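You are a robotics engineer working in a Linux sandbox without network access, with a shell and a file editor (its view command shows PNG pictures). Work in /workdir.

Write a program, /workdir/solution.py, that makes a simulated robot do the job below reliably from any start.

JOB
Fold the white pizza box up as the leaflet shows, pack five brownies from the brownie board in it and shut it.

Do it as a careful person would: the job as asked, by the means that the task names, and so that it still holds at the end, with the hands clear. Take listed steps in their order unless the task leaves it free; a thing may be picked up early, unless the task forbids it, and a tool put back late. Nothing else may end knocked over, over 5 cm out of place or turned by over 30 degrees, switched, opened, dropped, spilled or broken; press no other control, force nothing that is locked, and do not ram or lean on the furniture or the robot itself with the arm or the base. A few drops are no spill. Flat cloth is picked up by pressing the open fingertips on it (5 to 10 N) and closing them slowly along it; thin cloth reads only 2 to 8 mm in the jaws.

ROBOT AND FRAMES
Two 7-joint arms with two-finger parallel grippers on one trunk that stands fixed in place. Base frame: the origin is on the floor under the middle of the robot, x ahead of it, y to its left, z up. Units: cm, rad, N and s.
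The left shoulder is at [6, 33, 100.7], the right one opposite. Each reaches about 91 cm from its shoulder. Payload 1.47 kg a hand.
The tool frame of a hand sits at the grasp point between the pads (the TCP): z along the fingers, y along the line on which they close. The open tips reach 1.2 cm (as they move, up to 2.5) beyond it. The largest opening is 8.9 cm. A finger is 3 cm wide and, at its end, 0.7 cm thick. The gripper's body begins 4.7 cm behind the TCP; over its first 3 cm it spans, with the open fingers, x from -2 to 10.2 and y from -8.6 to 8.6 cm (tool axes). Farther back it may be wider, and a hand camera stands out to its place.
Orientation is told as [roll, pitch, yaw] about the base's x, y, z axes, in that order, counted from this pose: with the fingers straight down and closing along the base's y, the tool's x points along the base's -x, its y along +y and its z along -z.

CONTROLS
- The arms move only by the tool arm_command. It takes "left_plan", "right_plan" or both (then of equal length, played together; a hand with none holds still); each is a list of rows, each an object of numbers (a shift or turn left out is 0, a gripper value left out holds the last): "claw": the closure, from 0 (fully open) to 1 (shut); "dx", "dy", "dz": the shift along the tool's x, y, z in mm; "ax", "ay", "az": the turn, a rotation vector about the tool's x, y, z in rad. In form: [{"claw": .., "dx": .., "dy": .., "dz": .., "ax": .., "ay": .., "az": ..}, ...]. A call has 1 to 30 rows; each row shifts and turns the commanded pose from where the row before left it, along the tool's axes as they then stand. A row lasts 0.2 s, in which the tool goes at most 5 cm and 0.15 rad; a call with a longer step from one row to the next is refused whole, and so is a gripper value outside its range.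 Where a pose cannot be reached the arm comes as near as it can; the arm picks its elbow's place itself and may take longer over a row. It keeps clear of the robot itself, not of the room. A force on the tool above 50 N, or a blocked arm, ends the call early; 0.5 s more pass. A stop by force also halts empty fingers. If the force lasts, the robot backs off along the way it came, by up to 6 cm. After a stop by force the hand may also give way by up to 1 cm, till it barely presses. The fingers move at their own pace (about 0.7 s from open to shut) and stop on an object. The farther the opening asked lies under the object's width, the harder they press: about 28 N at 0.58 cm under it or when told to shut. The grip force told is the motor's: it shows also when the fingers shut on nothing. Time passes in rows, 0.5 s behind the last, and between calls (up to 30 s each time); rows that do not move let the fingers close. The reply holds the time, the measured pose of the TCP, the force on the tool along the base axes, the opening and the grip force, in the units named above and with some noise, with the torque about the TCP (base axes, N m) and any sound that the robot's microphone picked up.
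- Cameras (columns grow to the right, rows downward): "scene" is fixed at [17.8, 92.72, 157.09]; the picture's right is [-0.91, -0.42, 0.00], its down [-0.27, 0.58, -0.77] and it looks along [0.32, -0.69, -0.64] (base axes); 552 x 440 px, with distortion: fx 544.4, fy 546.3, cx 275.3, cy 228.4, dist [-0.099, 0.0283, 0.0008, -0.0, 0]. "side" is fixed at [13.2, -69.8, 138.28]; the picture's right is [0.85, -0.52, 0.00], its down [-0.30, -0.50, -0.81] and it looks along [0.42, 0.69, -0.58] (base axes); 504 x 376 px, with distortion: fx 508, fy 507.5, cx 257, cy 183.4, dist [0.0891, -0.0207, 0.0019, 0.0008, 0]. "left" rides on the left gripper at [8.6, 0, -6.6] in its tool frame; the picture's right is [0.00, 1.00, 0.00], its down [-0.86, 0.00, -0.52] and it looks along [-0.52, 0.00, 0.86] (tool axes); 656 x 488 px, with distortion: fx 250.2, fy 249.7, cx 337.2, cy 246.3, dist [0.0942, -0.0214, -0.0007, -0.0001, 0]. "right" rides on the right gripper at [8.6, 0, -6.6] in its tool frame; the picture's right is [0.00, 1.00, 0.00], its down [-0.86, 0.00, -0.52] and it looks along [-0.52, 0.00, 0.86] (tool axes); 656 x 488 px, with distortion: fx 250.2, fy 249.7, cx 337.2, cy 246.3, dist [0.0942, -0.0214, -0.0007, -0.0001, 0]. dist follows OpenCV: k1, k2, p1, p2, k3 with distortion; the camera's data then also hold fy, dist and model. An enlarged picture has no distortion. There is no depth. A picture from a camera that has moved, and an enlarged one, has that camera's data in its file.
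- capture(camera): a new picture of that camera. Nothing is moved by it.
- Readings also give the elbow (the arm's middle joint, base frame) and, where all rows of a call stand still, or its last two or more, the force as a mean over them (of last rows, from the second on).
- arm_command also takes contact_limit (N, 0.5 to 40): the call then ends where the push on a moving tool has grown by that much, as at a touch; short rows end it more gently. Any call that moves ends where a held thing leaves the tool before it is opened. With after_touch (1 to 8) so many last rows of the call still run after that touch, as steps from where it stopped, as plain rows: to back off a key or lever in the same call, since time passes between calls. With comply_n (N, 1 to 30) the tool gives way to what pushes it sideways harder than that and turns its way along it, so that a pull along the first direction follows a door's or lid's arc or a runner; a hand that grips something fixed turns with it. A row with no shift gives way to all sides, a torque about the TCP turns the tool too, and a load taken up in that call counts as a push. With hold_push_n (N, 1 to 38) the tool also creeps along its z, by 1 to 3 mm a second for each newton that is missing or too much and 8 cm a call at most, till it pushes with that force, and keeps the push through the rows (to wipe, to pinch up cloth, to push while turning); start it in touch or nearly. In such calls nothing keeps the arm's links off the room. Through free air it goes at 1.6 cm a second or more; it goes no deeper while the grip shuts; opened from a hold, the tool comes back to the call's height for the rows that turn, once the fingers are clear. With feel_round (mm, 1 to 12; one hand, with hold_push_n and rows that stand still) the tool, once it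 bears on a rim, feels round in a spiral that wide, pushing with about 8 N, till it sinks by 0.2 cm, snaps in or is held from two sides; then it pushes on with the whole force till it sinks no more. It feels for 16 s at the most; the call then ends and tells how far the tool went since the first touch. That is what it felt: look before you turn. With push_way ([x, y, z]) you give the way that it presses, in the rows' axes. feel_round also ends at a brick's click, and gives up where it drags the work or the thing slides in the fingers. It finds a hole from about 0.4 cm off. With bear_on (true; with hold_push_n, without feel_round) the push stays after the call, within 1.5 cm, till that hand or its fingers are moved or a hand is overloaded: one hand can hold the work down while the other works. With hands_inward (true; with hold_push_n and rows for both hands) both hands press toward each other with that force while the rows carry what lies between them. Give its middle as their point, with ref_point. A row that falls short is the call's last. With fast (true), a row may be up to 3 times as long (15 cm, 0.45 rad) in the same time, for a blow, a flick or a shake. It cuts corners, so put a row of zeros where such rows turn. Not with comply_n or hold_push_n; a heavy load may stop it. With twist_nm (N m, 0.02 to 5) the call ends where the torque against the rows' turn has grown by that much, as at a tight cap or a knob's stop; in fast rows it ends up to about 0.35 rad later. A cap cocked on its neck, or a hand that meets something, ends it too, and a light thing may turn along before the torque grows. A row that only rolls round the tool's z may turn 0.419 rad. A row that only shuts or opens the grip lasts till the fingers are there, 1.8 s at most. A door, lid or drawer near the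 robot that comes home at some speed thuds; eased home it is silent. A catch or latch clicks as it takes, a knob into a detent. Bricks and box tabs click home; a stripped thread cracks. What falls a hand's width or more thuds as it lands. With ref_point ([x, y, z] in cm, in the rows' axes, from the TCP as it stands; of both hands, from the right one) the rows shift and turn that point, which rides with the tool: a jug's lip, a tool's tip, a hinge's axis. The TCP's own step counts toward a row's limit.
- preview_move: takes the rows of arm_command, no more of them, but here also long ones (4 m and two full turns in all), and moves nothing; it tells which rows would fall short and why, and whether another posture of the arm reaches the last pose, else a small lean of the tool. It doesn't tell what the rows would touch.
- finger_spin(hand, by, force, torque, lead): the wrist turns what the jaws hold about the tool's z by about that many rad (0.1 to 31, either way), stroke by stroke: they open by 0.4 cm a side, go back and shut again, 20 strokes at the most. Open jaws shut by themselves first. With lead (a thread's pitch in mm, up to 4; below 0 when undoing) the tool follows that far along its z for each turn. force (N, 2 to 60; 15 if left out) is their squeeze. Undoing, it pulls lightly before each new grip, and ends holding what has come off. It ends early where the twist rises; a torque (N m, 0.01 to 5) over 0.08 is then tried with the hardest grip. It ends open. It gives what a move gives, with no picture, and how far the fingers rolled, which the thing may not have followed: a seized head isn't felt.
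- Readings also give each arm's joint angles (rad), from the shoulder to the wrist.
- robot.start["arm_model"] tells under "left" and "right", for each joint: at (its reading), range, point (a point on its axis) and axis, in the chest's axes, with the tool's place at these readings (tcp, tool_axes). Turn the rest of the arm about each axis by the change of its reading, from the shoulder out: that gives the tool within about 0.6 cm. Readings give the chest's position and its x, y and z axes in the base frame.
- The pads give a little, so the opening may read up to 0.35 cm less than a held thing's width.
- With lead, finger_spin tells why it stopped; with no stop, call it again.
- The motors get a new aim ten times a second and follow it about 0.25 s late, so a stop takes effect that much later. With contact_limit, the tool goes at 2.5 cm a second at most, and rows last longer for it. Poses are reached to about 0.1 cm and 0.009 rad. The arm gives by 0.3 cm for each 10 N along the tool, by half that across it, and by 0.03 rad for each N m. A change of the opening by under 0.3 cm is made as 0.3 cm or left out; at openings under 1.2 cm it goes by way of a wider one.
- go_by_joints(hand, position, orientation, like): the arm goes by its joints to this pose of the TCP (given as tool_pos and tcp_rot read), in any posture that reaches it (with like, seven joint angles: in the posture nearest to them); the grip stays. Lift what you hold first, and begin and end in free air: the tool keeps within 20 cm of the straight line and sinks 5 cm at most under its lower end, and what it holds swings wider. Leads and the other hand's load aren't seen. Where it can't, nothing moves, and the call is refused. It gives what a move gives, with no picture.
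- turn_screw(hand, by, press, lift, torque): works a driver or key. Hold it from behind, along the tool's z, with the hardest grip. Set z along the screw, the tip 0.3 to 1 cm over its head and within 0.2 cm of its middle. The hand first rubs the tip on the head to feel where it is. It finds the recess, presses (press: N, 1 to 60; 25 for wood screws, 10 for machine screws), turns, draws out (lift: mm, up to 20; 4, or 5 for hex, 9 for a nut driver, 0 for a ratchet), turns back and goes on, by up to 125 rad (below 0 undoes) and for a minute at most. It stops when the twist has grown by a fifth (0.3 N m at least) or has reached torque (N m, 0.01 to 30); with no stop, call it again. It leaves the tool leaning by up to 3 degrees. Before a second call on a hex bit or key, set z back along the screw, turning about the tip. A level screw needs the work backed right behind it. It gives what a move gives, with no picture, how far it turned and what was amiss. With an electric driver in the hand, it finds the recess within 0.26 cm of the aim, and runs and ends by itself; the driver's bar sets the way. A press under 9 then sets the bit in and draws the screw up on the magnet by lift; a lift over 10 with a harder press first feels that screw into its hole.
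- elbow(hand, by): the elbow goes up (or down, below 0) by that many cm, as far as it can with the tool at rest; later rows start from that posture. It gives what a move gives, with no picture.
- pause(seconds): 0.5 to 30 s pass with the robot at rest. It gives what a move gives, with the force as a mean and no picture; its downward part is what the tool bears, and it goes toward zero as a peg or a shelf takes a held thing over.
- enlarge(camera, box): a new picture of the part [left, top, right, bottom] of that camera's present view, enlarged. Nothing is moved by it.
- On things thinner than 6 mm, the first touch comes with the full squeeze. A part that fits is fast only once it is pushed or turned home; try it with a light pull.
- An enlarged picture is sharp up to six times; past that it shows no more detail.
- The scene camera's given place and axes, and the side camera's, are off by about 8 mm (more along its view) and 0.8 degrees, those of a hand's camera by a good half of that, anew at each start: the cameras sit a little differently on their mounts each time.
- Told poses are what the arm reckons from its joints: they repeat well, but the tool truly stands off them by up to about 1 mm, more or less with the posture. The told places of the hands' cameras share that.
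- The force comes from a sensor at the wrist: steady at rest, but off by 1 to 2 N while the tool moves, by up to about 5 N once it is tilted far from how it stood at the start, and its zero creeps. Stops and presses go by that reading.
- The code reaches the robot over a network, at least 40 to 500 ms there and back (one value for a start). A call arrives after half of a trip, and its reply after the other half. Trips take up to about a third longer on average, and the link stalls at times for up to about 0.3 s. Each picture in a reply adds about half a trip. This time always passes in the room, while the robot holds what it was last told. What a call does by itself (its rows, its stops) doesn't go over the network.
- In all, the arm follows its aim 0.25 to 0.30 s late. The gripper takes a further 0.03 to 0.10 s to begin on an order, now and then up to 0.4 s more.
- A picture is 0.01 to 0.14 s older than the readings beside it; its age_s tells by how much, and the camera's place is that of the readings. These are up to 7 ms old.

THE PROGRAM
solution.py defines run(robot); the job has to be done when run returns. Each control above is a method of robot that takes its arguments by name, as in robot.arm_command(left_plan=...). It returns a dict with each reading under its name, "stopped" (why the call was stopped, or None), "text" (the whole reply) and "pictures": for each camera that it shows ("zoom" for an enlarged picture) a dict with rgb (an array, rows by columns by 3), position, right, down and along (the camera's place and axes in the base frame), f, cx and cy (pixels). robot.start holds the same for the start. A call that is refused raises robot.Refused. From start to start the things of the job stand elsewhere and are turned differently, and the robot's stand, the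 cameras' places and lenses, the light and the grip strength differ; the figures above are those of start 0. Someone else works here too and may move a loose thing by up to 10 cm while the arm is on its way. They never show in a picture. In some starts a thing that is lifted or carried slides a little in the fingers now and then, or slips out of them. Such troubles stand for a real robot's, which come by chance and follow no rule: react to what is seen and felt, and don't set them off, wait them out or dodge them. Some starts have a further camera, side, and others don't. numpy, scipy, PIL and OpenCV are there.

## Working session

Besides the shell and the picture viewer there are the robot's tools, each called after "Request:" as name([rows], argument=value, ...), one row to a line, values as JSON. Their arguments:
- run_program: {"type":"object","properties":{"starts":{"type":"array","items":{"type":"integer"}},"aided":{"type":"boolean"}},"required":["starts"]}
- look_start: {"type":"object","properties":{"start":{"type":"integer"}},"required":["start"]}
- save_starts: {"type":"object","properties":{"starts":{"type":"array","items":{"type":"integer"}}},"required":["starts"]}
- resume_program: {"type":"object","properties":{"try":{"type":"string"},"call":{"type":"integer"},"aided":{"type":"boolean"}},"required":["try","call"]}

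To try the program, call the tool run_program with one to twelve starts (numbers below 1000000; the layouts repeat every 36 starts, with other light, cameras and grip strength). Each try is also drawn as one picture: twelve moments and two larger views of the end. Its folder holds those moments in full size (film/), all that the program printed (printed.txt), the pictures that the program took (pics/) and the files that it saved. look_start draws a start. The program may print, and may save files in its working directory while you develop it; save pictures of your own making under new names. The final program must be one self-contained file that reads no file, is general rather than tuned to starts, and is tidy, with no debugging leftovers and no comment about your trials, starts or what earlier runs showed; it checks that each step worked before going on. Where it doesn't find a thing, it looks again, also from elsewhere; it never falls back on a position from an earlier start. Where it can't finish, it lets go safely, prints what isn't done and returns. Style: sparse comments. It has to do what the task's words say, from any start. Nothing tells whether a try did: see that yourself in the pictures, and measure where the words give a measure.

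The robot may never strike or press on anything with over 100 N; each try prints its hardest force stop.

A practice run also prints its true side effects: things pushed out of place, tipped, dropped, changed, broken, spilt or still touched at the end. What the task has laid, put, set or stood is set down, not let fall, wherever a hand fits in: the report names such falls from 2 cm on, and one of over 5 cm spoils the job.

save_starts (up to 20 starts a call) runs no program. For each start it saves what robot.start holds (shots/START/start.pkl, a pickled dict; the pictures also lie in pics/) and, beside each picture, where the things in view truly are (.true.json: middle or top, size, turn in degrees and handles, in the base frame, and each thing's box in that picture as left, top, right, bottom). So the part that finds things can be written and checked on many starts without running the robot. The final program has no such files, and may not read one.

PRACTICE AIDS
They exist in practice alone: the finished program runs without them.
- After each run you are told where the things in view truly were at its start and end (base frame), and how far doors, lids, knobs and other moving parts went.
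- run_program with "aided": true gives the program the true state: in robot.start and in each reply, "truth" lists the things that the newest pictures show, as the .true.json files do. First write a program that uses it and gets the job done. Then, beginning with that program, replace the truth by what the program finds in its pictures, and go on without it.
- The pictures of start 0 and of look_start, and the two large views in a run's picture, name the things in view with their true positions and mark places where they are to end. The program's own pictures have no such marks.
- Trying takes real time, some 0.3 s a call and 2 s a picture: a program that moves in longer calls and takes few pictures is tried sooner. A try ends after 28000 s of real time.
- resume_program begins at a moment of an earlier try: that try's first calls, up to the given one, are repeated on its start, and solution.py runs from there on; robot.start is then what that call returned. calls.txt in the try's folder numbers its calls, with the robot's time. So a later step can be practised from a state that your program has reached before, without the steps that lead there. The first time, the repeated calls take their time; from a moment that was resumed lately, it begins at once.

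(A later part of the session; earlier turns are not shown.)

```bash
cd /workdir && ls && cat lib.py && cat ops.py
```

```text
B
L
__pycache__
cam.py
e.py
e_close.py
e_keep.py
fitk.py
lib.py
ops.py
pics
runs
shots
show.py
solution.py
start0
t1.py
top.py
tr.py
v
import numpy as np, cv2, pickle
from scipy.spatial.transform import Rotation as Rot

R0 = np.diag([-1.0, 1.0, -1.0])
D = np.radians
def rot_of(rpy): return Rot.from_euler('xyz', rpy).as_matrix() @ R0
def rpy_of(R): return Rot.from_matrix(R @ R0.T).as_euler('xyz')
def rx(a): return Rot.from_rotvec([D(a),0,0]).as_matrix()
def ry(a): return Rot.from_rotvec([0,D(a),0]).as_matrix()
def rz(a): return Rot.from_rotvec([0,0,D(a)]).as_matrix()
def V(*a): return np.array(a,float)
def tip_z(w): return 2.5+1.13*(np.sqrt(30.25-(w/2-1)**2)-5.41)
def split(R):
    z=R[:,2]; ax=np.cross([0,0,-1.],z); n=np.linalg.norm(ax)
    t=ax/n*np.arctan2(n,-z[2]) if n>1e-9 else np.zeros(3)
    F=Rot.from_rotvec(-t).as_matrix()@R@R0.T
    return V(t[0],t[1],(np.arctan2(F[1,0],F[0,0])+D(30))%(2*np.pi)-D(30))
def join(v): return Rot.from_rotvec([v[0],v[1],0]).as_matrix()@Rot.from_rotvec([0,0,v[2]]).as_matrix()@R0
def project(c,P):
    d=np.asarray(P,float)-c['position']
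    z=d@c['along']; z=np.where(z>1e-3,z,1e-3)
    x=d@c['right']/z;y=d@c['down']/z
    if 'dist' in c:
        k1,k2,p1,p2,k3=c['dist']; r2=np.minimum(x*x+y*y,3.5)
        g=1+k1*r2+k2*r2**2+k3*r2**3
        x,y=x*g+2*p1*x*y+p2*(r2+2*x*x),y*g+p1*(r2+2*y*y)+2*p2*x*y
    return np.stack([c['cx']+c['f']*x,c['cy']+c.get('fy',c['f'])*y],-1)
GIVE=V(.68,.56,1.64,1.5,2.1,1.5,2.8)*1e-3
def log(*a):
    with open('log.txt','a') as f: print(*a,file=f)
def angles(T): return ' '.join(sorted(f"{''.join(w[0] for w in t['name'][16:].split()) if t['name'][16:]!='lid' else 'lid'}={t['now']:.0f}" for t in T or [] if 'now' in t and abs(t['now'])>0.5))
class Rig:
    def __init__(s,robot):
        s.robot=robot; s.r=robot.start; s.cmd={}; s.cams=dict(robot.start.get('pictures',{})); s.truth={}; s.n=0
        s.note(robot.start)
        for h in ('left','right'): s.cmd[h]=s.pose(h)
        s.o=V(0,0,74); s.B=np.eye(3); s.model=robot.start.get('arm_model')
        if RESUME: s.n,s.cmd,s.o,s.B,s.model=pickle.loads(RESUME)
    def note(s,r):
        for t in r.get('truth',[]) or []: s.truth[t['name'].replace('white pizza box ','')]=t
    def boxframe(s):
        b=s.truth['white pizza box']; s.o=V(*b['centre'][:2],74); s.B=rz(b['yaw'])
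    def pose(s,h): return np.array(s.r[h+'_tool_pos'],float),rot_of(s.r[h+'_tcp_rot'])
    def force(s,h): return s.B.T@np.array(s.r[h+'_force'])
    def at(s,P,R,pt=(0,0,2.5)):
        R=s.B@R
        return s.o+s.B@np.asarray(P,float)-R@np.asarray(pt,float),R
    def jac(s,h):
        m=s.model[h]; R=np.eye(3); t=np.zeros(3); A=[]; P=[]
        for a,p,q0,q in zip(m['axis'],m['point'],m['at'],s.r[h+'_joint angles']):
            a=R@a/np.linalg.norm(a); p=R@p+t; A.append(a); P.append(p)
            Q=Rot.from_rotvec(a*(q-q0)).as_matrix(); R=Q@R; t=Q@(t-p)+p
        return np.vstack([np.cross(A,(R@m['tcp']+t-np.array(P))/100).T,np.array(A).T])
    def push(s,h,P,R,f,pt=(0,0,2.5)):
        p,R=s.at(P,R,pt); F=s.B@np.asarray(f,float); M=np.cross(R@np.asarray(pt,float)/100,F); J=s.jac(h)
        d=J@(GIVE*(J.T@np.r_[F,M])); Fa=R[:,2]*(F@R[:,2])
        return p+100*d[:3]+.034*Fa+.0125*(F-Fa),Rot.from_rotvec(d[3:]+.019*M).as_matrix()@R
    def where(s,h,pt=(0,0,2.5)):
        p,R=s.pose(h); return s.B.T@(p+R@np.asarray(pt,float)-s.o)
    def move(s,left=None,right=None,step=4.0,turn=0.14,claw=None,hold=0,**kw):
        way={h:(w if isinstance(w,list) else [w]) for h,w in (('left',left),('right',right)) if w is not None}
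        m=max(len(w) for w in way.values())
        path={h:[s.cmd[h]] for h in way}; cl={h:{} for h in way}
        for i in range(m):
            tg={h:w[min(i,len(w)-1)] for h,w in way.items()}
            ab={h:(split(path[h][-1][1]),split(tg[h][1])) for h in way}
            n=int(max(1,*[np.ceil(np.linalg.norm(tg[h][0]-path[h][-1][0])/step-1e-6) for h in way],*[np.ceil(1.03*np.linalg.norm(b-a)/turn) for a,b in ab.values()]))
            for h in way:
                a,b=ab[h]; p=path[h][-1][0]
                if len(tg[h])>2: cl[h][len(path[h])-1]=1-tg[h][2]/8.9
                path[h]+=[(p+(tg[h][0]-p)*k/n,join(a+(b-a)*k/n)) for k in range(1,n+1)]
        rows={}
        for h in way:
            path[h]+=[path[h][-1]]*hold
            rows[h]=[dict(zip(('dx','dy','dz','ax','ay','az'),map(float,[*(A.T@(q-p)*10).round(4),*Rot.from_matrix(A.T@B).as_rotvec().round(6)]))) for (p,A),(q,B) in zip(path[h],path[h][1:])]
            if claw and h in claw: rows[h][0]['claw']=claw[h]
            for k,c in cl[h].items(): rows[h][k]['claw']=float(np.clip(c,0,1))
        n=len(rows[next(iter(way))])
        for i in range(0,n,30):
            s.r=s.robot.arm_command(**{h+'_plan':v[i:i+30] for h,v in rows.items()},**kw); s.n+=1
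            if s.r['stopped']: break
        for h in way:
            s.cmd[h]=path[h][-1]
            if s.r['stopped'] and "row's line" in s.r['stopped']:
                P=np.array([p for p,_ in path[h]]); q=s.pose(h)[0]; d=P[1:]-P[:-1]
                t=np.clip(((q-P[:-1])*d).sum(1)/((d*d).sum(1)+1e-12),0,1); C=P[:-1]+d*t[:,None]; k=np.argmin(np.linalg.norm(C-q,axis=1))
                a,b=split(path[h][k][1]),split(path[h][k+1][1]); s.cmd[h]=(C[k],join(a+(b-a)*t[k]))
            elif s.r['stopped'] or 'hold_push_n' in kw or 'comply_n' in kw: s.cmd[h]=s.pose(h)
            with open('data.pkl','ab') as f: pickle.dump((h,s.cmd[h],s.pose(h),s.r[h+'_joint angles'],s.r[h+'_force'],s.r[h+'_moment'],hold,s.r['stopped']),f)
        s.log(way,{h:path[h][-1] for h in way}); s.save()
        if 'out of reach' in s.r['text']: raise RuntimeError('reach')
        return s.r['stopped']
    def shift(s,h,d,**kw):
        return s.move(**{h:(s.cmd[h][0]+s.B@np.asarray(d,float),s.cmd[h][1])},**kw)
    def save(s):
        with open('state.pkl','ab') as f: pickle.dump((s.n,s.cmd,s.o,s.B,s.model),f)
    def log(s,way,cur):
        log(f"[{s.n}] t={s.r['time']}",*[f"{h[0]}: tip {s.where(h).round(2)} F {s.force(h).round(1)} w {s.r[h+'_width']}" for h in way],*[f"({h[0]} F {s.force(h).round(0)})" for h in ('left','right') if h not in way and np.linalg.norm(s.force(h))>3.5],(s.r['stopped'] or '')[:260],angles(s.r.get('truth')),*[l[:400] for l in s.r['text'].split('\n') if not (l.startswith(('time:','chest ','left_','right_','stopped in')) or 'joints allow' in l)])
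    def grip(s,h,w,rows=1):
        s.r=s.robot.arm_command(**{h+'_plan':[{'claw':float(1-w/8.9)}]*rows}); s.n+=1
    def wait(s,t):
        s.r=s.robot.pause(seconds=t); s.n+=1; s.save(); log(f'[{s.n}] wait',s.force('left').round(1),s.force('right').round(1))
    def press(s,h,n,rows=5,**kw):
        return s.move(**{h:s.cmd[h]},hold=rows,hold_push_n=n,**kw)
    def snap(s,tag,cam='scene',P=(0,0,3),r=22,box=None):
        c=s.cams.get(cam)
        if cam in ('scene','side') and c is not None:
            W=s.o+s.B@np.asarray(P,float); u=project(c,W); k=c['f']*r/np.linalg.norm(W-c['position'])
            H,Wd=c['rgb'].shape[:2]
            q=s.robot.enlarge(camera=cam,box=[int(max(0,u[0]-k)),int(max(0,u[1]-k*.78)),int(min(Wd,u[0]+k)),int(min(H,u[1]+k*.78))]); im=q['pictures']['zoom']['rgb']
        elif box is not None:
            q=s.robot.enlarge(camera=cam,box=box); im=q['pictures']['zoom']['rgb'][::-1,::-1]
        else:
            q=s.robot.capture(camera=cam); im=q['pictures'][cam]['rgb']; s.cams[cam]=q['pictures'][cam]
            if cam in ('scene','side'): s.n+=1; return s.snap(tag,cam,P,r)
        s.n+=1; s.note(q); s.save()
        cv2.imwrite(f'snap_{s.n:03d}_{tag}.png',np.ascontiguousarray(im[:,:,::-1]))
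        T=q.get('truth') or []
        log(f'[{s.n}] SNAP',tag,angles(T),[(t['centre'],t['yaw'],t['tilt']) for t in T if t['name']=='white pizza box'])
UP=V(0,0,1); EX=V(1,0,0); EY=V(0,1,0)
def lean(toward,deg):
    t=np.asarray(toward,float); return Rot.from_rotvec(np.cross(UP,t/np.linalg.norm(t))*D(deg)).as_matrix()
def hold(g,h,P,R,n=30,side=(0,0)):
    P=V(*P,.3); pt=V(0,0,2.5); z=max(-(R@V(a*1.45,b*.55,0))[2] for a in(-1,1) for b in(-1,1)); P[2]+=z
    g.move(**{h:g.at(P+.8*UP,R)})
    g.move(**{h:[g.at(P,R),g.push(h,P,R,(0,0,-n*.6)),g.push(h,P,R,(*side,-n))]},step=.6)
def arc(o):
    return (lambda a: o*np.cos(D(a))+UP*np.sin(D(a))),(lambda a: -o*np.sin(D(a))+UP*np.cos(D(a)))
def catch(g,h,H,o,L,R,pt,N):
    E=H+o*L; E[2]=0
    g.move(**{h:[g.at(E+o*.8+UP*7,R,pt),g.at(E+o*.8+UP*.7,R,pt)]},hold=1); F0=g.force(h)
    g.move(**{h:[g.at(E+o*.6-UP*.05,R,pt),g.push(h,E,R,-o*N*.5-UP*2,pt),g.push(h,E,R,-o*N-UP*2,pt)]},step=.5)
    for i in range(3):
        F=g.force(h)-F0; w=g.where(h,pt); f=F@o
        log('  edge',w.round(2),F.round(1))
        if abs(f-N)<2.5 and (F[2]>.8 or w[2]<0) and F[2]<5: break
        E=E+o*((w-E)@o); E[2]+=(F[2]-2)*.03 if F[2]>.8 else -max(w[2],0)-.05
        g.move(**{h:g.push(h,E,R,-o*N-UP*2,pt)},step=.5)
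    return (w-E)@o+(E-H)@o-L,E[2]
def flap_up(g,h,H,o,L,yaw,top=135,N=17,wait=5,T=4.5):
    H=V(*H,.15); o=V(*o,0); R=rz(yaw)@R0; u,n=arc(o)
    pt=V(-1.45*np.sign(R[:,0]@o),0,2.5)
    d,dz=catch(g,h,H,o,L,R,pt,N); H=H+o*d
    def C(a):
        if a<=90:
            s=np.interp(a,[36,75],[0,.9]); k=np.interp(a,[24,36,48,60,75,90],[N,.85*N,2.2*T,1.55*T,1.2*T,T])
            f=-k*u(a)+T*n(a) if a<30 else -k*o
            return g.push(h,H+u(a)*L-n(a)*.15-UP*(s-dz*(1-a/90)),R,f,pt)
        return g.push(h,H+u(a)*(L-.9)-n(a)*.15,R,T*n(a),pt)
    g.move(**{h:[C(a) for a in (12,24,36,48,60,75,90,*np.linspace(90,top,5)[1:]) if a<=top]},step=5)
    g.wait(wait)
    if top<90:
        g.move(**{h:g.at(H+u(top)*L+o*2.5-UP*.8,R,pt)}); return
    P=lambda a: g.at(H+u(a)*(L-.9)-n(a)*.15,R,pt)
    g.move(**{h:[P(a) for a in np.linspace(top,60,5)[1:]]+[g.at(H+u(60)*L+o*.7+UP*5,R,pt)]})
def ear_in(g,h,sx,sy,yaw,sig=85,top=145,wait=4):
    R=rz(yaw)@R0; w=EX*sx*np.cos(D(sig))+UP*np.sin(D(sig)); m=-EX*sx*np.sin(D(sig))+UP*np.cos(D(sig))
    H=V(sx*9.15,sy*9.33,.15)+w*3.6
    def C(b,gap=0):
        e=sy*EY*np.cos(D(b))+m*np.sin(D(b)); k=-sy*EY*np.sin(D(b))+m*np.cos(D(b))
        P=H+3.6*e-k*(.15+gap+1.45*abs(k@R[:,0])+1.1*abs(k@R[:,1])); P[2]=max(P[2]-.7,2.6); return P
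    g.move(**{h:[g.at(C(0,1.)+UP*5,R),g.at(C(0,1.),R)]})
    g.move(**{h:[g.at(C(b),R) for b in np.linspace(0,top,11)]},step=2)
    g.wait(wait)
    g.move(**{h:[g.at(C(top-25),R),g.at(C(top-50),R),g.at(C(top-50)+UP*6,R)]})


def side_pose(g,sx,y,yaw,tilt,sig,up=0):
    R=lean(EX*sx,90-sig)@lean(EY*np.sign(tilt),abs(tilt))@rz(yaw)@R0
    return g.at(V(sx*9.15,y,.15+up)+(EX*sx*np.cos(D(sig))+UP*np.sin(D(sig)))*2.8,R)
def pinch_side(g,h,sx,y,yaw,tilt,sig=85):
    a=(g,sx,y,yaw,tilt)
    g.move(**{h:[(*side_pose(*a,80,7),4),side_pose(*a,80)]})
    g.move(**{h:(*side_pose(*a,sig),0)},hold=3)
    return a
def unpinch(g,h,a,sig=85):
    g.move(**{h:[(*side_pose(*a,sig),4)]},hold=2); g.move(**{h:side_pose(*a,sig,7)})
def roll_pose(g,y,z,xo,lead=0,sx=-1):
    tau=np.degrees(np.arcsin(np.clip((z-3.4)/8.9,0,1))); psi=sx*np.degrees(np.arcsin(lead/8.9/np.cos(D(tau))))
    R=rz(psi)@lean(EX*sx,tau)@rz(90)@R0; k=np.sign(R[0,1]*sx)
    pin=R@V(0,-k*4.6,1.2); out=min(sx*(R@V(a,k*4.45,1.2))[0] for a in(-1.4,1.4))
    return g.at((sx*(xo-out),y-pin[1],z-pin[2]),R,(0,0,0))
def roll_front(g,a):
    h='right'; A=lambda *b: roll_pose(g,*b)
    g.move(right=[(*A(-22.8,3,11.3),8.9),A(-22.8,.3,11.3)],hold=2)
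    g.move(right=[A(y-1.45,z,11.3,l) for y,z,l in((-20.1,.3,0),(-19.7,.9,0),(-19.06,2.6,0),(-17.84,4.6,.5),(-16.08,6.5,1.5),(-13.9,7.9,2.2),(-11.6,8.5,2.8),(-9.2,8.6,3))],step=1.2)
    g.move(right=A(-10.6,8.6,9.3,3),left=side_pose(*a,89),step=1)
    g.snap('f90',cam=h)
    for grp in (((-9,8.6,3),),((-7.35,7.7,2),),((-6,6.5,1),(-5,5.6,0)),((-4,3.5,0),),((-4.6,2.6,0),(-5.4,2.,0)),((-6.4,1.5,0),),((-7.2,1.4,0),),((-7.6,1.4,0),)):
        if g.move(**{h:[A(y,z,9.3,l) for y,z,l in grp]},step=1,contact_limit=25): break
        if grp[0][1] in(3.5,1.5): g.snap('roll',cam=h)
def front_up(g,h,x=0,N=9,top=89):
    H=V(x,-9.66,.15); o=-EY; R=rz(90)@R0; u,n=arc(o); pt=V(1.45*np.sign(R[1,0]),0,2.5)
    g.move(**{h:[g.at(H+o*9.5+UP*7,R,pt),g.at(H+o*9+UP*.3,R,pt)]})
    def C(a):
        k=np.interp(a,[12,24,36,48,60,75,90],[N,N,7,5.5,4.5,3.7,3.3]); f=-k*u(a)+3.2*n(a) if a<30 else -k*o
        P=H+u(a)*5.9-n(a)*.15; P[2]=max(P[2]-np.interp(a,[24,75],[0,1.6]),.3)
        return g.push(h,P,R,f,pt)
    g.move(**{h:[g.at(H+o*6.2+UP*.15,R,pt),g.push(h,H+o*5.92+UP*.15,R,-o*N,pt)]},step=1.5)
    g.move(**{h:[C(a) for a in (12,24,36)]},step=5)
    for a in (48,60,68,75,82,top):
        if g.move(**{h:C(a)},step=5): break
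    g.wait(3)
    g.move(**{h:[g.at(H+o*5.5+UP*3.5,R,pt),g.at(H+o*6+UP*10,R,pt)]})
def strad(g,y,z,tau,w,x=0):
    R=lean(-EY,tau)@rz(180)@R0
    return (*g.at((x,y,z),R,(0,w/2,tip_z(w))),w)
def roll_in(g,h='right'):
    S=lambda *a: strad(g,*a); Y=-9.85
    g.move(**{h:[S(-17.5,9,58,8.9),S(-15,3,58,8.9)]})
    g.move(**{h:[S(-12.5,3,58,8.9),S(-11.3,3.6,58,8.9),S(Y,4.2,58,8.9)]},step=1.5)
    g.snap('up',P=(0,-10,5),r=14)
    for a in ((4.2,45,5.2),(4.2,25,5),(4,0,4.4),(3.4,0,4),(2.9,0,3.6),(2.4,0,3.1),(2,0,2.7),(1.7,0,2.2),(1.5,0,1.8),(1.4,0,1.3)):
        if g.move(**{h:S(Y,*a)},step=1.5): return
    p,R,_=S(Y,1.4,0,.95)
    g.move(**{h:(p,R,0)},hold=3)
def swipe(g,a):
    h='right'; A=lambda *b: roll_pose(g,*b)
    g.move(right=[(*A(-18,9,11.3,1),8.9),A(-17,3,11.3,1)])
    g.move(right=[A(y-1.45,z,11.3,l) for y,z,l in((-13.9,3,1),(-12,4,2),(-10.2,4.5,3))],step=1.5)
    g.move(right=A(-11.45,4.8,9.3,3),left=side_pose(*a,89.5),step=1)
    for y,z,l in((-9.85,6.7,3),(-8.,6.7,2),(-6.3,6.6,1),(-5.6,6.,0),(-4.6,5.4,0),(-3.9,4.5,0),(-3.7,3.4,0),(-4,2.4,0),(-4.6,1.7,0),(-5.3,1.4,0),(-5.7,1.4,0),(-6.1,1.4,0),(-6.4,1.4,0)):
        if g.move(right=A(y-1.45,z,9.3,l),step=1): break
def lid_pt(bw,lid,t,s=0):
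    a=D(bw); b=D(bw+lid)
    return V(0,9.66+5.11*np.cos(a)+t*np.cos(b)-s*np.sin(b),.15+5.11*np.sin(a)+t*np.sin(b)+s*np.cos(b))
def lift_lid(g,h='left'):
    def C(a,lf,up=0):
        d=a+lf; R=rx(d-90)@rz(180)@R0
        return g.at(lid_pt(a,0,18.33)+V(0,np.cos(D(d)),np.sin(D(d)))*(2.2+up),R)
    g.move(**{h:[(*C(0,82,7),3.5),C(0,82)]})
    g.move(**{h:(*C(0,82),0)},hold=3)
    g.move(**{h:[C(a,82-a/5) for a in(5,12,20,30,40,50,60)]},step=3); g.wait(2)
    g.move(**{h:[C(a,82-a/10) for a in(50,40,30)]},step=3)
    g.move(**{h:(*C(30,79),3.5)},hold=3); g.move(**{h:C(28,82,6)})

def flap2(g,h,H,o,L,yaw,top=135,N=17,wait=5,T=3.5):
    H=V(*H,.15); o=V(*o,0); R=rz(yaw)@R0; u,n=arc(o)
    pt=V(-1.45*np.sign(R[:,0]@o),0,2.5)
    d,dz=catch(g,h,H,o,L,R,pt,N); H=H+o*d
    g.move(**{h:[g.push(h,H+u(a)*L-n(a)*.15+UP*dz,R,-N*u(a)+T*n(a),pt) for a in(12,24,36)]},step=5,hold=2)
    g.move(**{h:[g.at(H+u(30)*L+o*1.6,R,pt),g.at(H+o*(L+1)+UP*.1,R,pt)]})
    def C(a):
        if a>=90: return g.push(h,H+u(a)*(L-1.1)-n(a)*.15,R,T*n(a),pt)
        P=H+u(a)*L-n(a)*.15; P[2]=max(P[2]-1.1,.25)
        return g.push(h,P,R,-o*np.interp(a,[12,24,48,90],[3,6,5,T]),pt)
    g.move(**{h:[C(a) for a in (14,24,36,48,60,75,90,*np.linspace(90,top,5)[1:])]},step=5)
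    g.wait(wait)
    P=lambda a: g.at(H+u(a)*(L-1.1)-n(a)*.15,R,pt)
    g.move(**{h:[P(a) for a in np.linspace(top,60,5)[1:]]+[g.at(H+o*(L+.5)+UP*3.5,R,pt),g.at(H+o*(L+.5)+UP*9,R,pt)]})
def pinch_front(g,h,x=0,z=2.5):
    R=rz(180)@R0
    g.move(**{h:[(*g.at((x,-9.34,9),R),3.5),g.at((x,-9.34,z),R)]})
    g.move(**{h:(*g.cmd[h],0)},hold=3)
def lift2(g,lf=52,top=55,h='left'):
    def C(a,up=0):
        d=a+lf; R=rx(d-90)@rz(180)@R0
        return g.at(lid_pt(a,0,18.33)+V(0,np.cos(D(d)),np.sin(D(d)))*(2.2+up),R)
    g.move(**{h:[(*C(0,7),3.),C(0)]})
    g.move(**{h:(*C(0),0)},hold=3)
    g.move(**{h:[C(a) for a in np.linspace(0,top,7)[1:]]},step=3); g.wait(2)
    g.move(**{h:[C(a) for a in np.linspace(top,22,4)[1:]]},step=3)
    g.move(**{h:(*C(22),3.5)},hold=3); g.move(**{h:C(20,6)})

def unhold(g,h,P,R,up=9):
    P=V(*P,.3); P[2]+=max(-(R@V(a*1.45,b*.55,0))[2] for a in(-1,1) for b in(-1,1))
    g.move(**{h:[g.push(h,P,R,(0,0,-20)),g.at(P+UP*.3,R),g.at(P+UP*up,R)]},step=3)
```

```bash
cd /workdir; cat e_close.py; cat B L show.py tr.py cam.py top.py
```

```text
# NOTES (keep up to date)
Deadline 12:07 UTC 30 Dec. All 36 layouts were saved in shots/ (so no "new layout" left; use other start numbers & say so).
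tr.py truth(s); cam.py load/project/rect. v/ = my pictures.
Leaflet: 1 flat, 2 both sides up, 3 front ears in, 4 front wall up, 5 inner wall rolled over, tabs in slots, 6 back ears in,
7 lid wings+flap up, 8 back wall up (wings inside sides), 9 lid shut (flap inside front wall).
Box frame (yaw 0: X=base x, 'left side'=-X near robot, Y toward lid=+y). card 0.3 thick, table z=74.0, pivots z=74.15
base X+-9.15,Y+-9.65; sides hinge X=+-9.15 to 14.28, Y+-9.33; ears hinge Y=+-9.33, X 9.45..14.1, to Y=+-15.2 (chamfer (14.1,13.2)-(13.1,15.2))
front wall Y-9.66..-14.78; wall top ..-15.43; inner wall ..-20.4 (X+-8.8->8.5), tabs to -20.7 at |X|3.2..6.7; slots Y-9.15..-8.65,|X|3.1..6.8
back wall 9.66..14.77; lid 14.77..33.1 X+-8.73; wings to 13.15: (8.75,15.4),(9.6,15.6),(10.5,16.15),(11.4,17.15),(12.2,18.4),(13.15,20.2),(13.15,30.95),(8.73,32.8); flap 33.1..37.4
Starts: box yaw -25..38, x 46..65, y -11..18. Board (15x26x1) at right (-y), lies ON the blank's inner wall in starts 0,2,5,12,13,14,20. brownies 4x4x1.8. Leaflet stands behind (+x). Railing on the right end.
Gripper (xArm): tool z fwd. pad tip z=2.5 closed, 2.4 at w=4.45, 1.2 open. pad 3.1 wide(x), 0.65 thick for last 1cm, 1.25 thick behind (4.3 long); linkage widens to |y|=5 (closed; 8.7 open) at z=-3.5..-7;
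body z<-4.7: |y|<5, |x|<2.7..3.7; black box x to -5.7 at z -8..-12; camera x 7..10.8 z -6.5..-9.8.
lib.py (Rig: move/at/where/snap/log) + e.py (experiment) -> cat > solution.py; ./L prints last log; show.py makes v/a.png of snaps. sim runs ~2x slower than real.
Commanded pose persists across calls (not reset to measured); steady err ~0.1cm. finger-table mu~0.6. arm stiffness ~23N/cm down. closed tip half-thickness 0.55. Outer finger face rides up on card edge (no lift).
Joint 7 limit: yaw (rz(yaw)@R0) must be in ~[30,330] right, ~[-40,300] left (unwrapped, positive!); yaw180: camera to +x; yaw 90: camera to -y; yaw 270: camera to +y.
def run(robot):
    np.set_printoptions(suppress=True,linewidth=200)
    g=Rig(robot); g.boxframe(); h='left'
    def RP(y,z,ln,f=0):
        RR=lean(-EY,ln)@rz(90)@R0
        return g.push('right',(0,y,z),RR,(0,0,-f),V(1.45*np.sign(RR[1,0]),0,tip_z(6)))
    def LP(P,ln,f=0):
        R=lean(EY,ln)@rz(270)@R0
        return g.push('left',P,R,(0,0,-f),V(1.45*np.sign(-R[1,0]),0,2.5))
    g.move(right=[(*RP(-8,11,10),6),RP(-11.5,8,30),RP(-10.6,3,30),RP(-9.85,3,30)],left=[LP((0,40,14),35),LP((0,38,6),35),LP((0,33,2.2),35)],step=3)
    tip=lambda b,ln: LP(lid_pt(b,0,18.33,-.15)-3*V(0,np.sin(D(ln)),np.cos(D(ln))),ln)
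    C=lambda b,l,t,f=0: LP(lid_pt(b,l,t,-.15),19,f)
    g.move(left=[tip(b,ln) for b,ln in((12,35),(25,35),(35,30),(45,25),(55,20),(65,19))],step=3)
    g.move(left=[C(75,0,15),C(89,0,14),C(90,15,14),C(90,25,14)],step=3); g.snap('up',P=(0,5,10),r=24)
    g.move(left=[C(90,l,14) for l in(35,45,55,65,71)],step=2)
    g.move(left=[C(90,71,t) for t in(10,6,4)]+[C(90,71,2.6,4),C(90,71,2,15)],step=1.5)
    g.snap('stamp',P=(0,0,6),r=18)
    g.move(right=[RP(-12.8,4,25),RP(-12.6,7.4,10)],step=2)
    for y,z in((-11,7.3),(-10.2,6.6),(-9.3,6.1),(-8.4,5.9)): g.move(right=RP(y,z,10),step=1)
    g.move(right=RP(-8.4,5.65,10,8),hold=2); g.snap('tuck',P=(0,0,6),r=18)
    g.move(left=[C(90,71,3,3),C(90,71,12)],step=2)
    for l in(74,77,80,83): g.move(left=C(90,l,12))
    g.move(right=RP(-8.6,6.2,10)); g.move(right=RP(-12,9,15))
    g.move(left=[C(90,88,12),C(90,90,12,8)],step=.5,hold=3)
    g.snap('shut',P=(0,0,4),r=16)
    g.shift('left',(0,0,6)); g.wait(5); g.shift('left',(0,10,6))
    g.snap('end',P=(0,0,4),r=16); g.wait(30); g.snap('end',cam='right')
#!/usr/bin/env python3
# ./B [run call]  builds solution.py (experiment), optionally with the rig state of a run's call inlined
import sys,pickle,glob,os,time
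os.chdir('/workdir'); res=None
if len(sys.argv)>2:
    f=open(glob.glob('runs/'+sys.argv[1]+'*/state.pkl')[0],'rb')
    while True:
        try: st=pickle.load(f)
        except EOFError: break
        if st[0]<=int(sys.argv[2]): res=(int(sys.argv[2]),)+st[1:]
    res=pickle.dumps(res)
src=f'RESUME={res!r}\n'+''.join(open(x).read() for x in ('lib.py','ops.py','e.py'))
compile(src,'s','exec'); open('solution.py','w').write(src); print(time.ctime())
#!/bin/bash
d=$(ls -dt /workdir/runs/* | head -1); f=$(find $d -name log.txt); cat $f
import sys,glob,cv2,numpy as np,os
d=sorted(glob.glob('runs/*'),key=os.path.getmtime)[-1] if len(sys.argv)<2 or sys.argv[1]=='-' else glob.glob('runs/'+sys.argv[1]+'*')[0]
fs=sorted(glob.glob(d+'/**/snap_*.png',recursive=True))
if len(sys.argv)>2: fs=[fs[int(i)] for i in sys.argv[2].split(',')] if ':' not in sys.argv[2] else eval('fs['+sys.argv[2]+']')
W=int(sys.argv[3]) if len(sys.argv)>3 else 400; H=int(W*.78); nc=min(len(fs),1600//W)
ims=[]
for f in fs:
    im=cv2.resize(cv2.imread(f),(W,H),interpolation=cv2.INTER_AREA); cv2.putText(im,os.path.basename(f)[5:-4],(3,14),0,0.5,(0,0,255),1); ims.append(im)
while len(ims)%nc: ims.append(ims[0]*0)
cv2.imwrite('v/a.png',np.vstack([np.hstack(ims[i:i+nc]) for i in range(0,len(ims),nc)]))
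print(d,len(fs))
import json,glob
def truth(s):
    d={}
    for f in sorted(glob.glob(f'shots/{s}/pics/*.true.json')):
        for t in json.load(open(f))['things']:
            t=dict(t); t.pop('box',None)
            d[(t['name'],tuple(t.get('centre',t.get('top',[]))))]=t
    return list(d.values())
import numpy as np,cv2,json
def load(f):
    c=json.load(open(f.replace('.png','.json')))
    c={k:(np.array(v) if isinstance(v,list) else v) for k,v in c.items()}
    c['rgb']=cv2.imread(f)[:,:,::-1].copy()
    return c
def project(c,P):
    d=np.asarray(P,float)-c['position']
    z=d@c['along']; z=np.where(z>1e-3,z,1e-3)
    x=d@c['right']/z;y=d@c['down']/z
    if 'dist' in c:
        k1,k2,p1,p2,k3=c['dist']; r2=np.minimum(x*x+y*y,3.5)
        g=1+k1*r2+k2*r2**2+k3*r2**3
        x,y=x*g+2*p1*x*y+p2*(r2+2*x*x),y*g+p1*(r2+2*y*y)+2*p2*x*y
    return np.stack([c['cx']+c['f']*x,c['cy']+c.get('fy',c['f'])*y],-1)
def rect(c,org,ex,ey,ur,vr,s):
    u=np.arange(ur[0],ur[1],1/s);v=np.arange(vr[0],vr[1],1/s)
    P=np.array(org)+u[None,:,None]*np.array(ex)+v[:,None,None]*np.array(ey)
    m=project(c,P).astype(np.float32)
    return cv2.remap(c['rgb'],m[...,0],m[...,1],cv2.INTER_CUBIC)
import sys,cv2,numpy as np
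from cam import *; from tr import truth
ss=eval(sys.argv[1]); ims=[]; S=2.9
for s in ss:
    c=load(f'shots/{s}/pics/000_scene.png')
    im=rect(c,(110,80,74),(0,-1,0),(-1,0,0),(0,137),(0,90),S)[:,:,::-1].copy()
    f=lambda x,y:(int((80-y)*S),int((110-x)*S))
    for x in range(30,110,10): cv2.line(im,f(x,80),f(x,77),(0,0,255))
    for y in range(-50,80,10): cv2.line(im,f(110,y),f(107 if y else 103,y),(0,0,255))
    cv2.rectangle(im,f(51+14.3,12+37.4),f(51-14.3,12-20.7),(255,0,0))
    cv2.putText(im,str(s),(3,24),0,.6,(0,0,255),2); ims.append(im)
cv2.imwrite('v/a.png',np.vstack([np.hstack(ims[i:i+4]) for i in range(0,len(ims),4)]))
```

```bash
cd /workdir && for r in 021 022 033 034 041 049 050 052; do d=$(ls -d runs/${r}*); echo "=== $d"; awk '/^def run\(robot\)/{p=1} p' $d/solution.py; done
```

```text
=== runs/021_start24
def run(robot):
    np.set_printoptions(suppress=True,linewidth=200)
    g=Rig(robot); g.boxframe()
    RH=lean((0,-1,0),30)@rz(180)@R0
    g.move(right=g.at((3,-2,10),RH),left=g.at((-16,3,14),R0),claw={'left':1,'right':1})
    hold(g,'right',(3,-2),RH,33,(-6,0))
    flap_up(g,'left',(-9.15,2),(-1,0),5.1,0)
    g.snap('near',cam='left'); g.boxframe()
    g.move(left=[g.at((-12,12,14),R0),g.at((12,12,14),R0),g.at((16,3,12),R0)],right=[g.at((3,-2,3),RH),g.at((-3,-2,3),RH)])
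    hold(g,'right',(-3,-2),RH,33,(6,0))
    flap_up(g,'left',(9.15,2),(1,0),5.1,0)
    g.snap('far',cam='left'); g.boxframe()
    LH=lean((0,1,0),30)@rz(0)@R0
    g.move(left=[g.at((10,12,12),R0),g.at((0,7,10),LH)],right=[g.at((-3,-2,10),RH),g.at((-11,-13,12),rz(90)@R0)])
    hold(g,'left',(0,7),LH,20)
    ear_in(g,'right',-1,-1,90)
    g.snap('ear1',cam='right')
    ear_in(g,'right',1,-1,90)
    g.snap('ear2',cam='right'); g.snap('ears')
=== runs/022_start24
def run(robot):
    np.set_printoptions(suppress=True,linewidth=200)
    g=Rig(robot)
    RH=lean((0,-1,0),30)@rz(180)@R0
    g.move(left=[g.at((10,12,12),R0),g.at((-9,7,12),lean(EY,35)@rz(90)@R0)],right=[g.at((-3,-2,10),RH),g.at((-11,-13,12),rz(90)@R0)])
    for sx in (-1,1):
        P,R=pinch_side(g,'left',sx,6,90,35)
        ear_in(g,'right',sx,-1,90)
        unpinch(g,'left',P,R)
        g.snap('ear',cam='right'); g.boxframe()
    LH=lean((0,1,0),30)@rz(0)@R0
    g.move(left=(*g.at((0,7,10),LH),0),right=g.at((0,-20,10),rz(90)@R0))
    hold(g,'left',(0,7),LH,25)
    roll_front(g,'right')
    g.snap('end')
=== runs/033_start24
def run(robot):
    np.set_printoptions(suppress=True,linewidth=200)
    g=Rig(robot); a=(g,1,5,90,35)
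    def S(psi,x,y,z):
        R=rz(90+psi)@R0; k=np.sign((rz(90)@R0)[0,1])
        c=[R@V(i*1.45,k*j,1.2) for i in(-1,1) for j in(4.45,5.1)]; m=R@V(0,k*4.7,1.2)
        return g.at((x-m[0],y-min(p[1] for p in c),z+1.2),R,(0,0,0))
    g.move(right=[S(0,-.5,-7.4,1.8)]+[S(p,-.5-2*np.sin(D(2*p)),-7.4,1.8) for p in(15,30,45,60,75,90)],step=2)
    R=rz(180)@R0
    def Pn(w,yin,z): return (*g.at((-.5,yin-w/2,z),R,(0,0,tip_z(w))),w)
    for w,y,z in((6.5,-7.4,1.8),(4.5,-7.4,1.7),(3.2,-7.4,1.6),(2.5,-7.45,1.5)):
        g.move(right=Pn(w,y,z),hold=2)
    g.move(left=(*side_pose(*a,89),3),hold=2)
    for w,y,z in((1.8,-8.1,1.5),(0,-9.35,1.5)):
        g.move(right=Pn(w,y,z),hold=3); log(g.r['right_grip_force'])
    g.snap('pinch',cam='left'); g.snap('pinch',cam='right')
    for i in range(3): g.shift('right',(0,0,-.35),step=.2)
    g.snap('down',cam='left')
    g.move(right=Pn(3,-7.85,.6),hold=3)
    g.snap('end',cam='left')
=== runs/034_start24
def run(robot):
    np.set_printoptions(suppress=True,linewidth=200)
    g=Rig(robot); a=(g,1,5,90,35)
    g.move(left=side_pose(*a,89,9)); g.snap('a',P=(0,-10,5),r=14); g.boxframe()
    RL=lean((-.5,1,0),35)@rz(270)@R0
    low=min(((R_:=RL@V(i*1.45,j*.55,0))[2] for i in(-1,1) for j in(-1,1)))
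    g.move(left=[(*g.at((-6,4,13),rz(200)@R0),0),g.at((-6.5,-3,10),RL),g.at((-6.5,-9.3,7.2),RL)])
    for z,f in((5.9,5),(5.8,12),(5.7,20),(5.6,27),(5.5,33),(5.5,38)):
        g.move(left=g.push('left',(-6.5,-9.3,z),RL,(0,0,-f)),step=.6)
    g.snap('press',cam='right')
    g.move(left=g.at((-6.5,-8.5,8.5),RL))
    g.move(right=(*g.cmd['right'],3),hold=3)
    g.snap('end',cam='right'); g.shift('right',(0,0,8)); g.snap('end',cam='right')
=== runs/041_start24
def run(robot):
    np.set_printoptions(suppress=True,linewidth=200)
    g=Rig(robot); g.boxframe(); h='left'; sy=1; R=rz(270)@R0
    for sx,tops in((-1,(140,148,154,160,166,172)),(1,(158,))):
        m=-EX*sx; H=V(sx*9.15,sy*9.33,3.75)
        def C(b,gap=0):
            e=sy*EY*np.cos(D(b))+m*np.sin(D(b)); k=-sy*EY*np.sin(D(b))+m*np.cos(D(b))
            P=H+3.6*e-k*(.15+gap+1.45*abs(k@R[:,0])+1.1*abs(k@R[:,1])); P[2]=3; return P
        g.move(**{h:[g.at(C(0,1.)+UP*6,R),g.at(C(0,1.),R)]})
        g.move(**{h:[g.at(C(b),R) for b in np.linspace(0,130,10)]},step=2)
        for top in tops:
            g.move(left=[g.at(C(top-8),R),g.at(C(top),R)],hold=2)
            if np.linalg.norm(g.force(h))>12: break
        g.wait(5)
        g.move(**{h:[g.at(C(top-25),R),g.at(C(top-50),R),g.at(C(80),R),g.at(C(80)+UP*6,R)]})
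=== runs/049_start24
def run(robot):
    np.set_printoptions(suppress=True,linewidth=200)
    g=Rig(robot); g.boxframe()
    RH=lean((0,-1,0),30)@rz(180)@R0
    flap2(g,'left',(0,33.1),(0,1),4.3,270,top=92,wait=.5)
    g.snap('flap',P=(0,24,3),r=18); g.boxframe()
    g.move(left=[g.at((-14,36,13),rz(200)@R0),g.at((-14,26,12),R0)],right=[g.at((0,23,3),RH),g.at((3,24,3),RH)])
    hold(g,'right',(3,24),RH,29,(-6,0))
    flap2(g,'left',(-8.73,25.5),(-1,0),4.42,0,top=155)
    g.snap('w1',P=(0,24,3),r=18); g.boxframe()
    g.move(left=[g.at((-13,35,14),R0),g.at((12,35,14),R0),g.at((16,27,12),R0)],right=[g.at((3,24,3),RH),g.at((-3,23,3),RH)])
    hold(g,'right',(-3,23),RH,29,(6,0))
    flap2(g,'left',(8.73,26),(1,0),4.42,0,top=155,wait=5)
    g.move(right=g.at((0,20,12),RH),left=g.at((10,36,14),R0))
    g.move(right=g.at((0,-9,12),rz(180)@R0),left=g.at((0,38,14),rz(180)@R0))
    g.snap('w2',P=(0,14,3),r=28); g.boxframe()
    pinch_front(g,'right'); lift2(g)
    g.snap('lift',P=(0,14,3),r=28); g.boxframe()
=== runs/050_start24
def run(robot):
    np.set_printoptions(suppress=True,linewidth=200)
    g=Rig(robot); g.boxframe(); h='right'
    g.move(right=(*g.cmd[h],3),hold=3); g.shift(h,(0,0,10)); g.move(left=(*g.at((0,40,16),rz(180)@R0),0))
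    B=[(47.5,-30.3,100),(55.2,-25.2,102),(56.5,-32.5,96),(63.6,-23.8,105),(64.8,-31.1,97)]
    S=[(-5.4,3.8),(0,3.8),(5.4,3.8),(-3,-3),(3,-3)]
    def W(x,y,z,yaw): R=rz(yaw)@R0; return V(x,y,z+2.45),R
    for (x,y,yaw),(sx,sy),ws in zip(B,S,((4.1,),(4.0,),(3.9,),(3.8,),(3.7,))):
        g.move(right=[(*W(x,y,84,yaw+90),5.6),W(x,y,75.3,yaw+90)])
        if sx==-5.4: g.snap('b',cam=h)
        g.move(right=(*g.cmd[h],4.5),hold=3)
        for w in ws:
            g.move(right=(*g.cmd[h],w),hold=4); log('   grip',w,g.r['right_width'],g.r['right_grip_force'])
        g.shift(h,(0,0,1.5)); g.wait(1); log('   grip',w,g.r['right_width'],g.r['right_grip_force'])
        R=rz(180)@R0
        g.move(right=[W(x,y,80.8,yaw+90),g.at((sx,sy,6.8),R),g.at((sx,sy,.7),R)],step=3); log('   grip',w,g.r['right_width'],g.r['right_grip_force'])
        g.move(right=(*g.cmd[h],4.9),hold=3); g.shift(h,(0,0,9))
    g.snap('end',cam=h); g.snap('end',P=(0,-12,2),r=25)
=== runs/052_start24
def run(robot):
    np.set_printoptions(suppress=True,linewidth=200)
    g=Rig(robot); g.boxframe()
    RH=lean((0,-1,0),30)@rz(180)@R0
    g.move(left=(*g.at((-15,10,16),R0),0),right=(*g.at((3,-14,18),RH),0))
    for sx in(-1,1):
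        g.move(right=g.at((-3*sx,-3,8),RH),left=[g.at((sx*16,14,14),R0),g.at((sx*16,3,10),R0)])
        hold(g,'right',(-3*sx,-3),RH,29,(6*sx,0))
        flap2(g,'left',(9.15*sx,3),(sx,0),5.1,0,top=158)
        unhold(g,'right',(-3*sx,-3),RH)
        g.move(left=g.at((sx*16,14,14),R0))
        g.snap('side'); g.boxframe()
```

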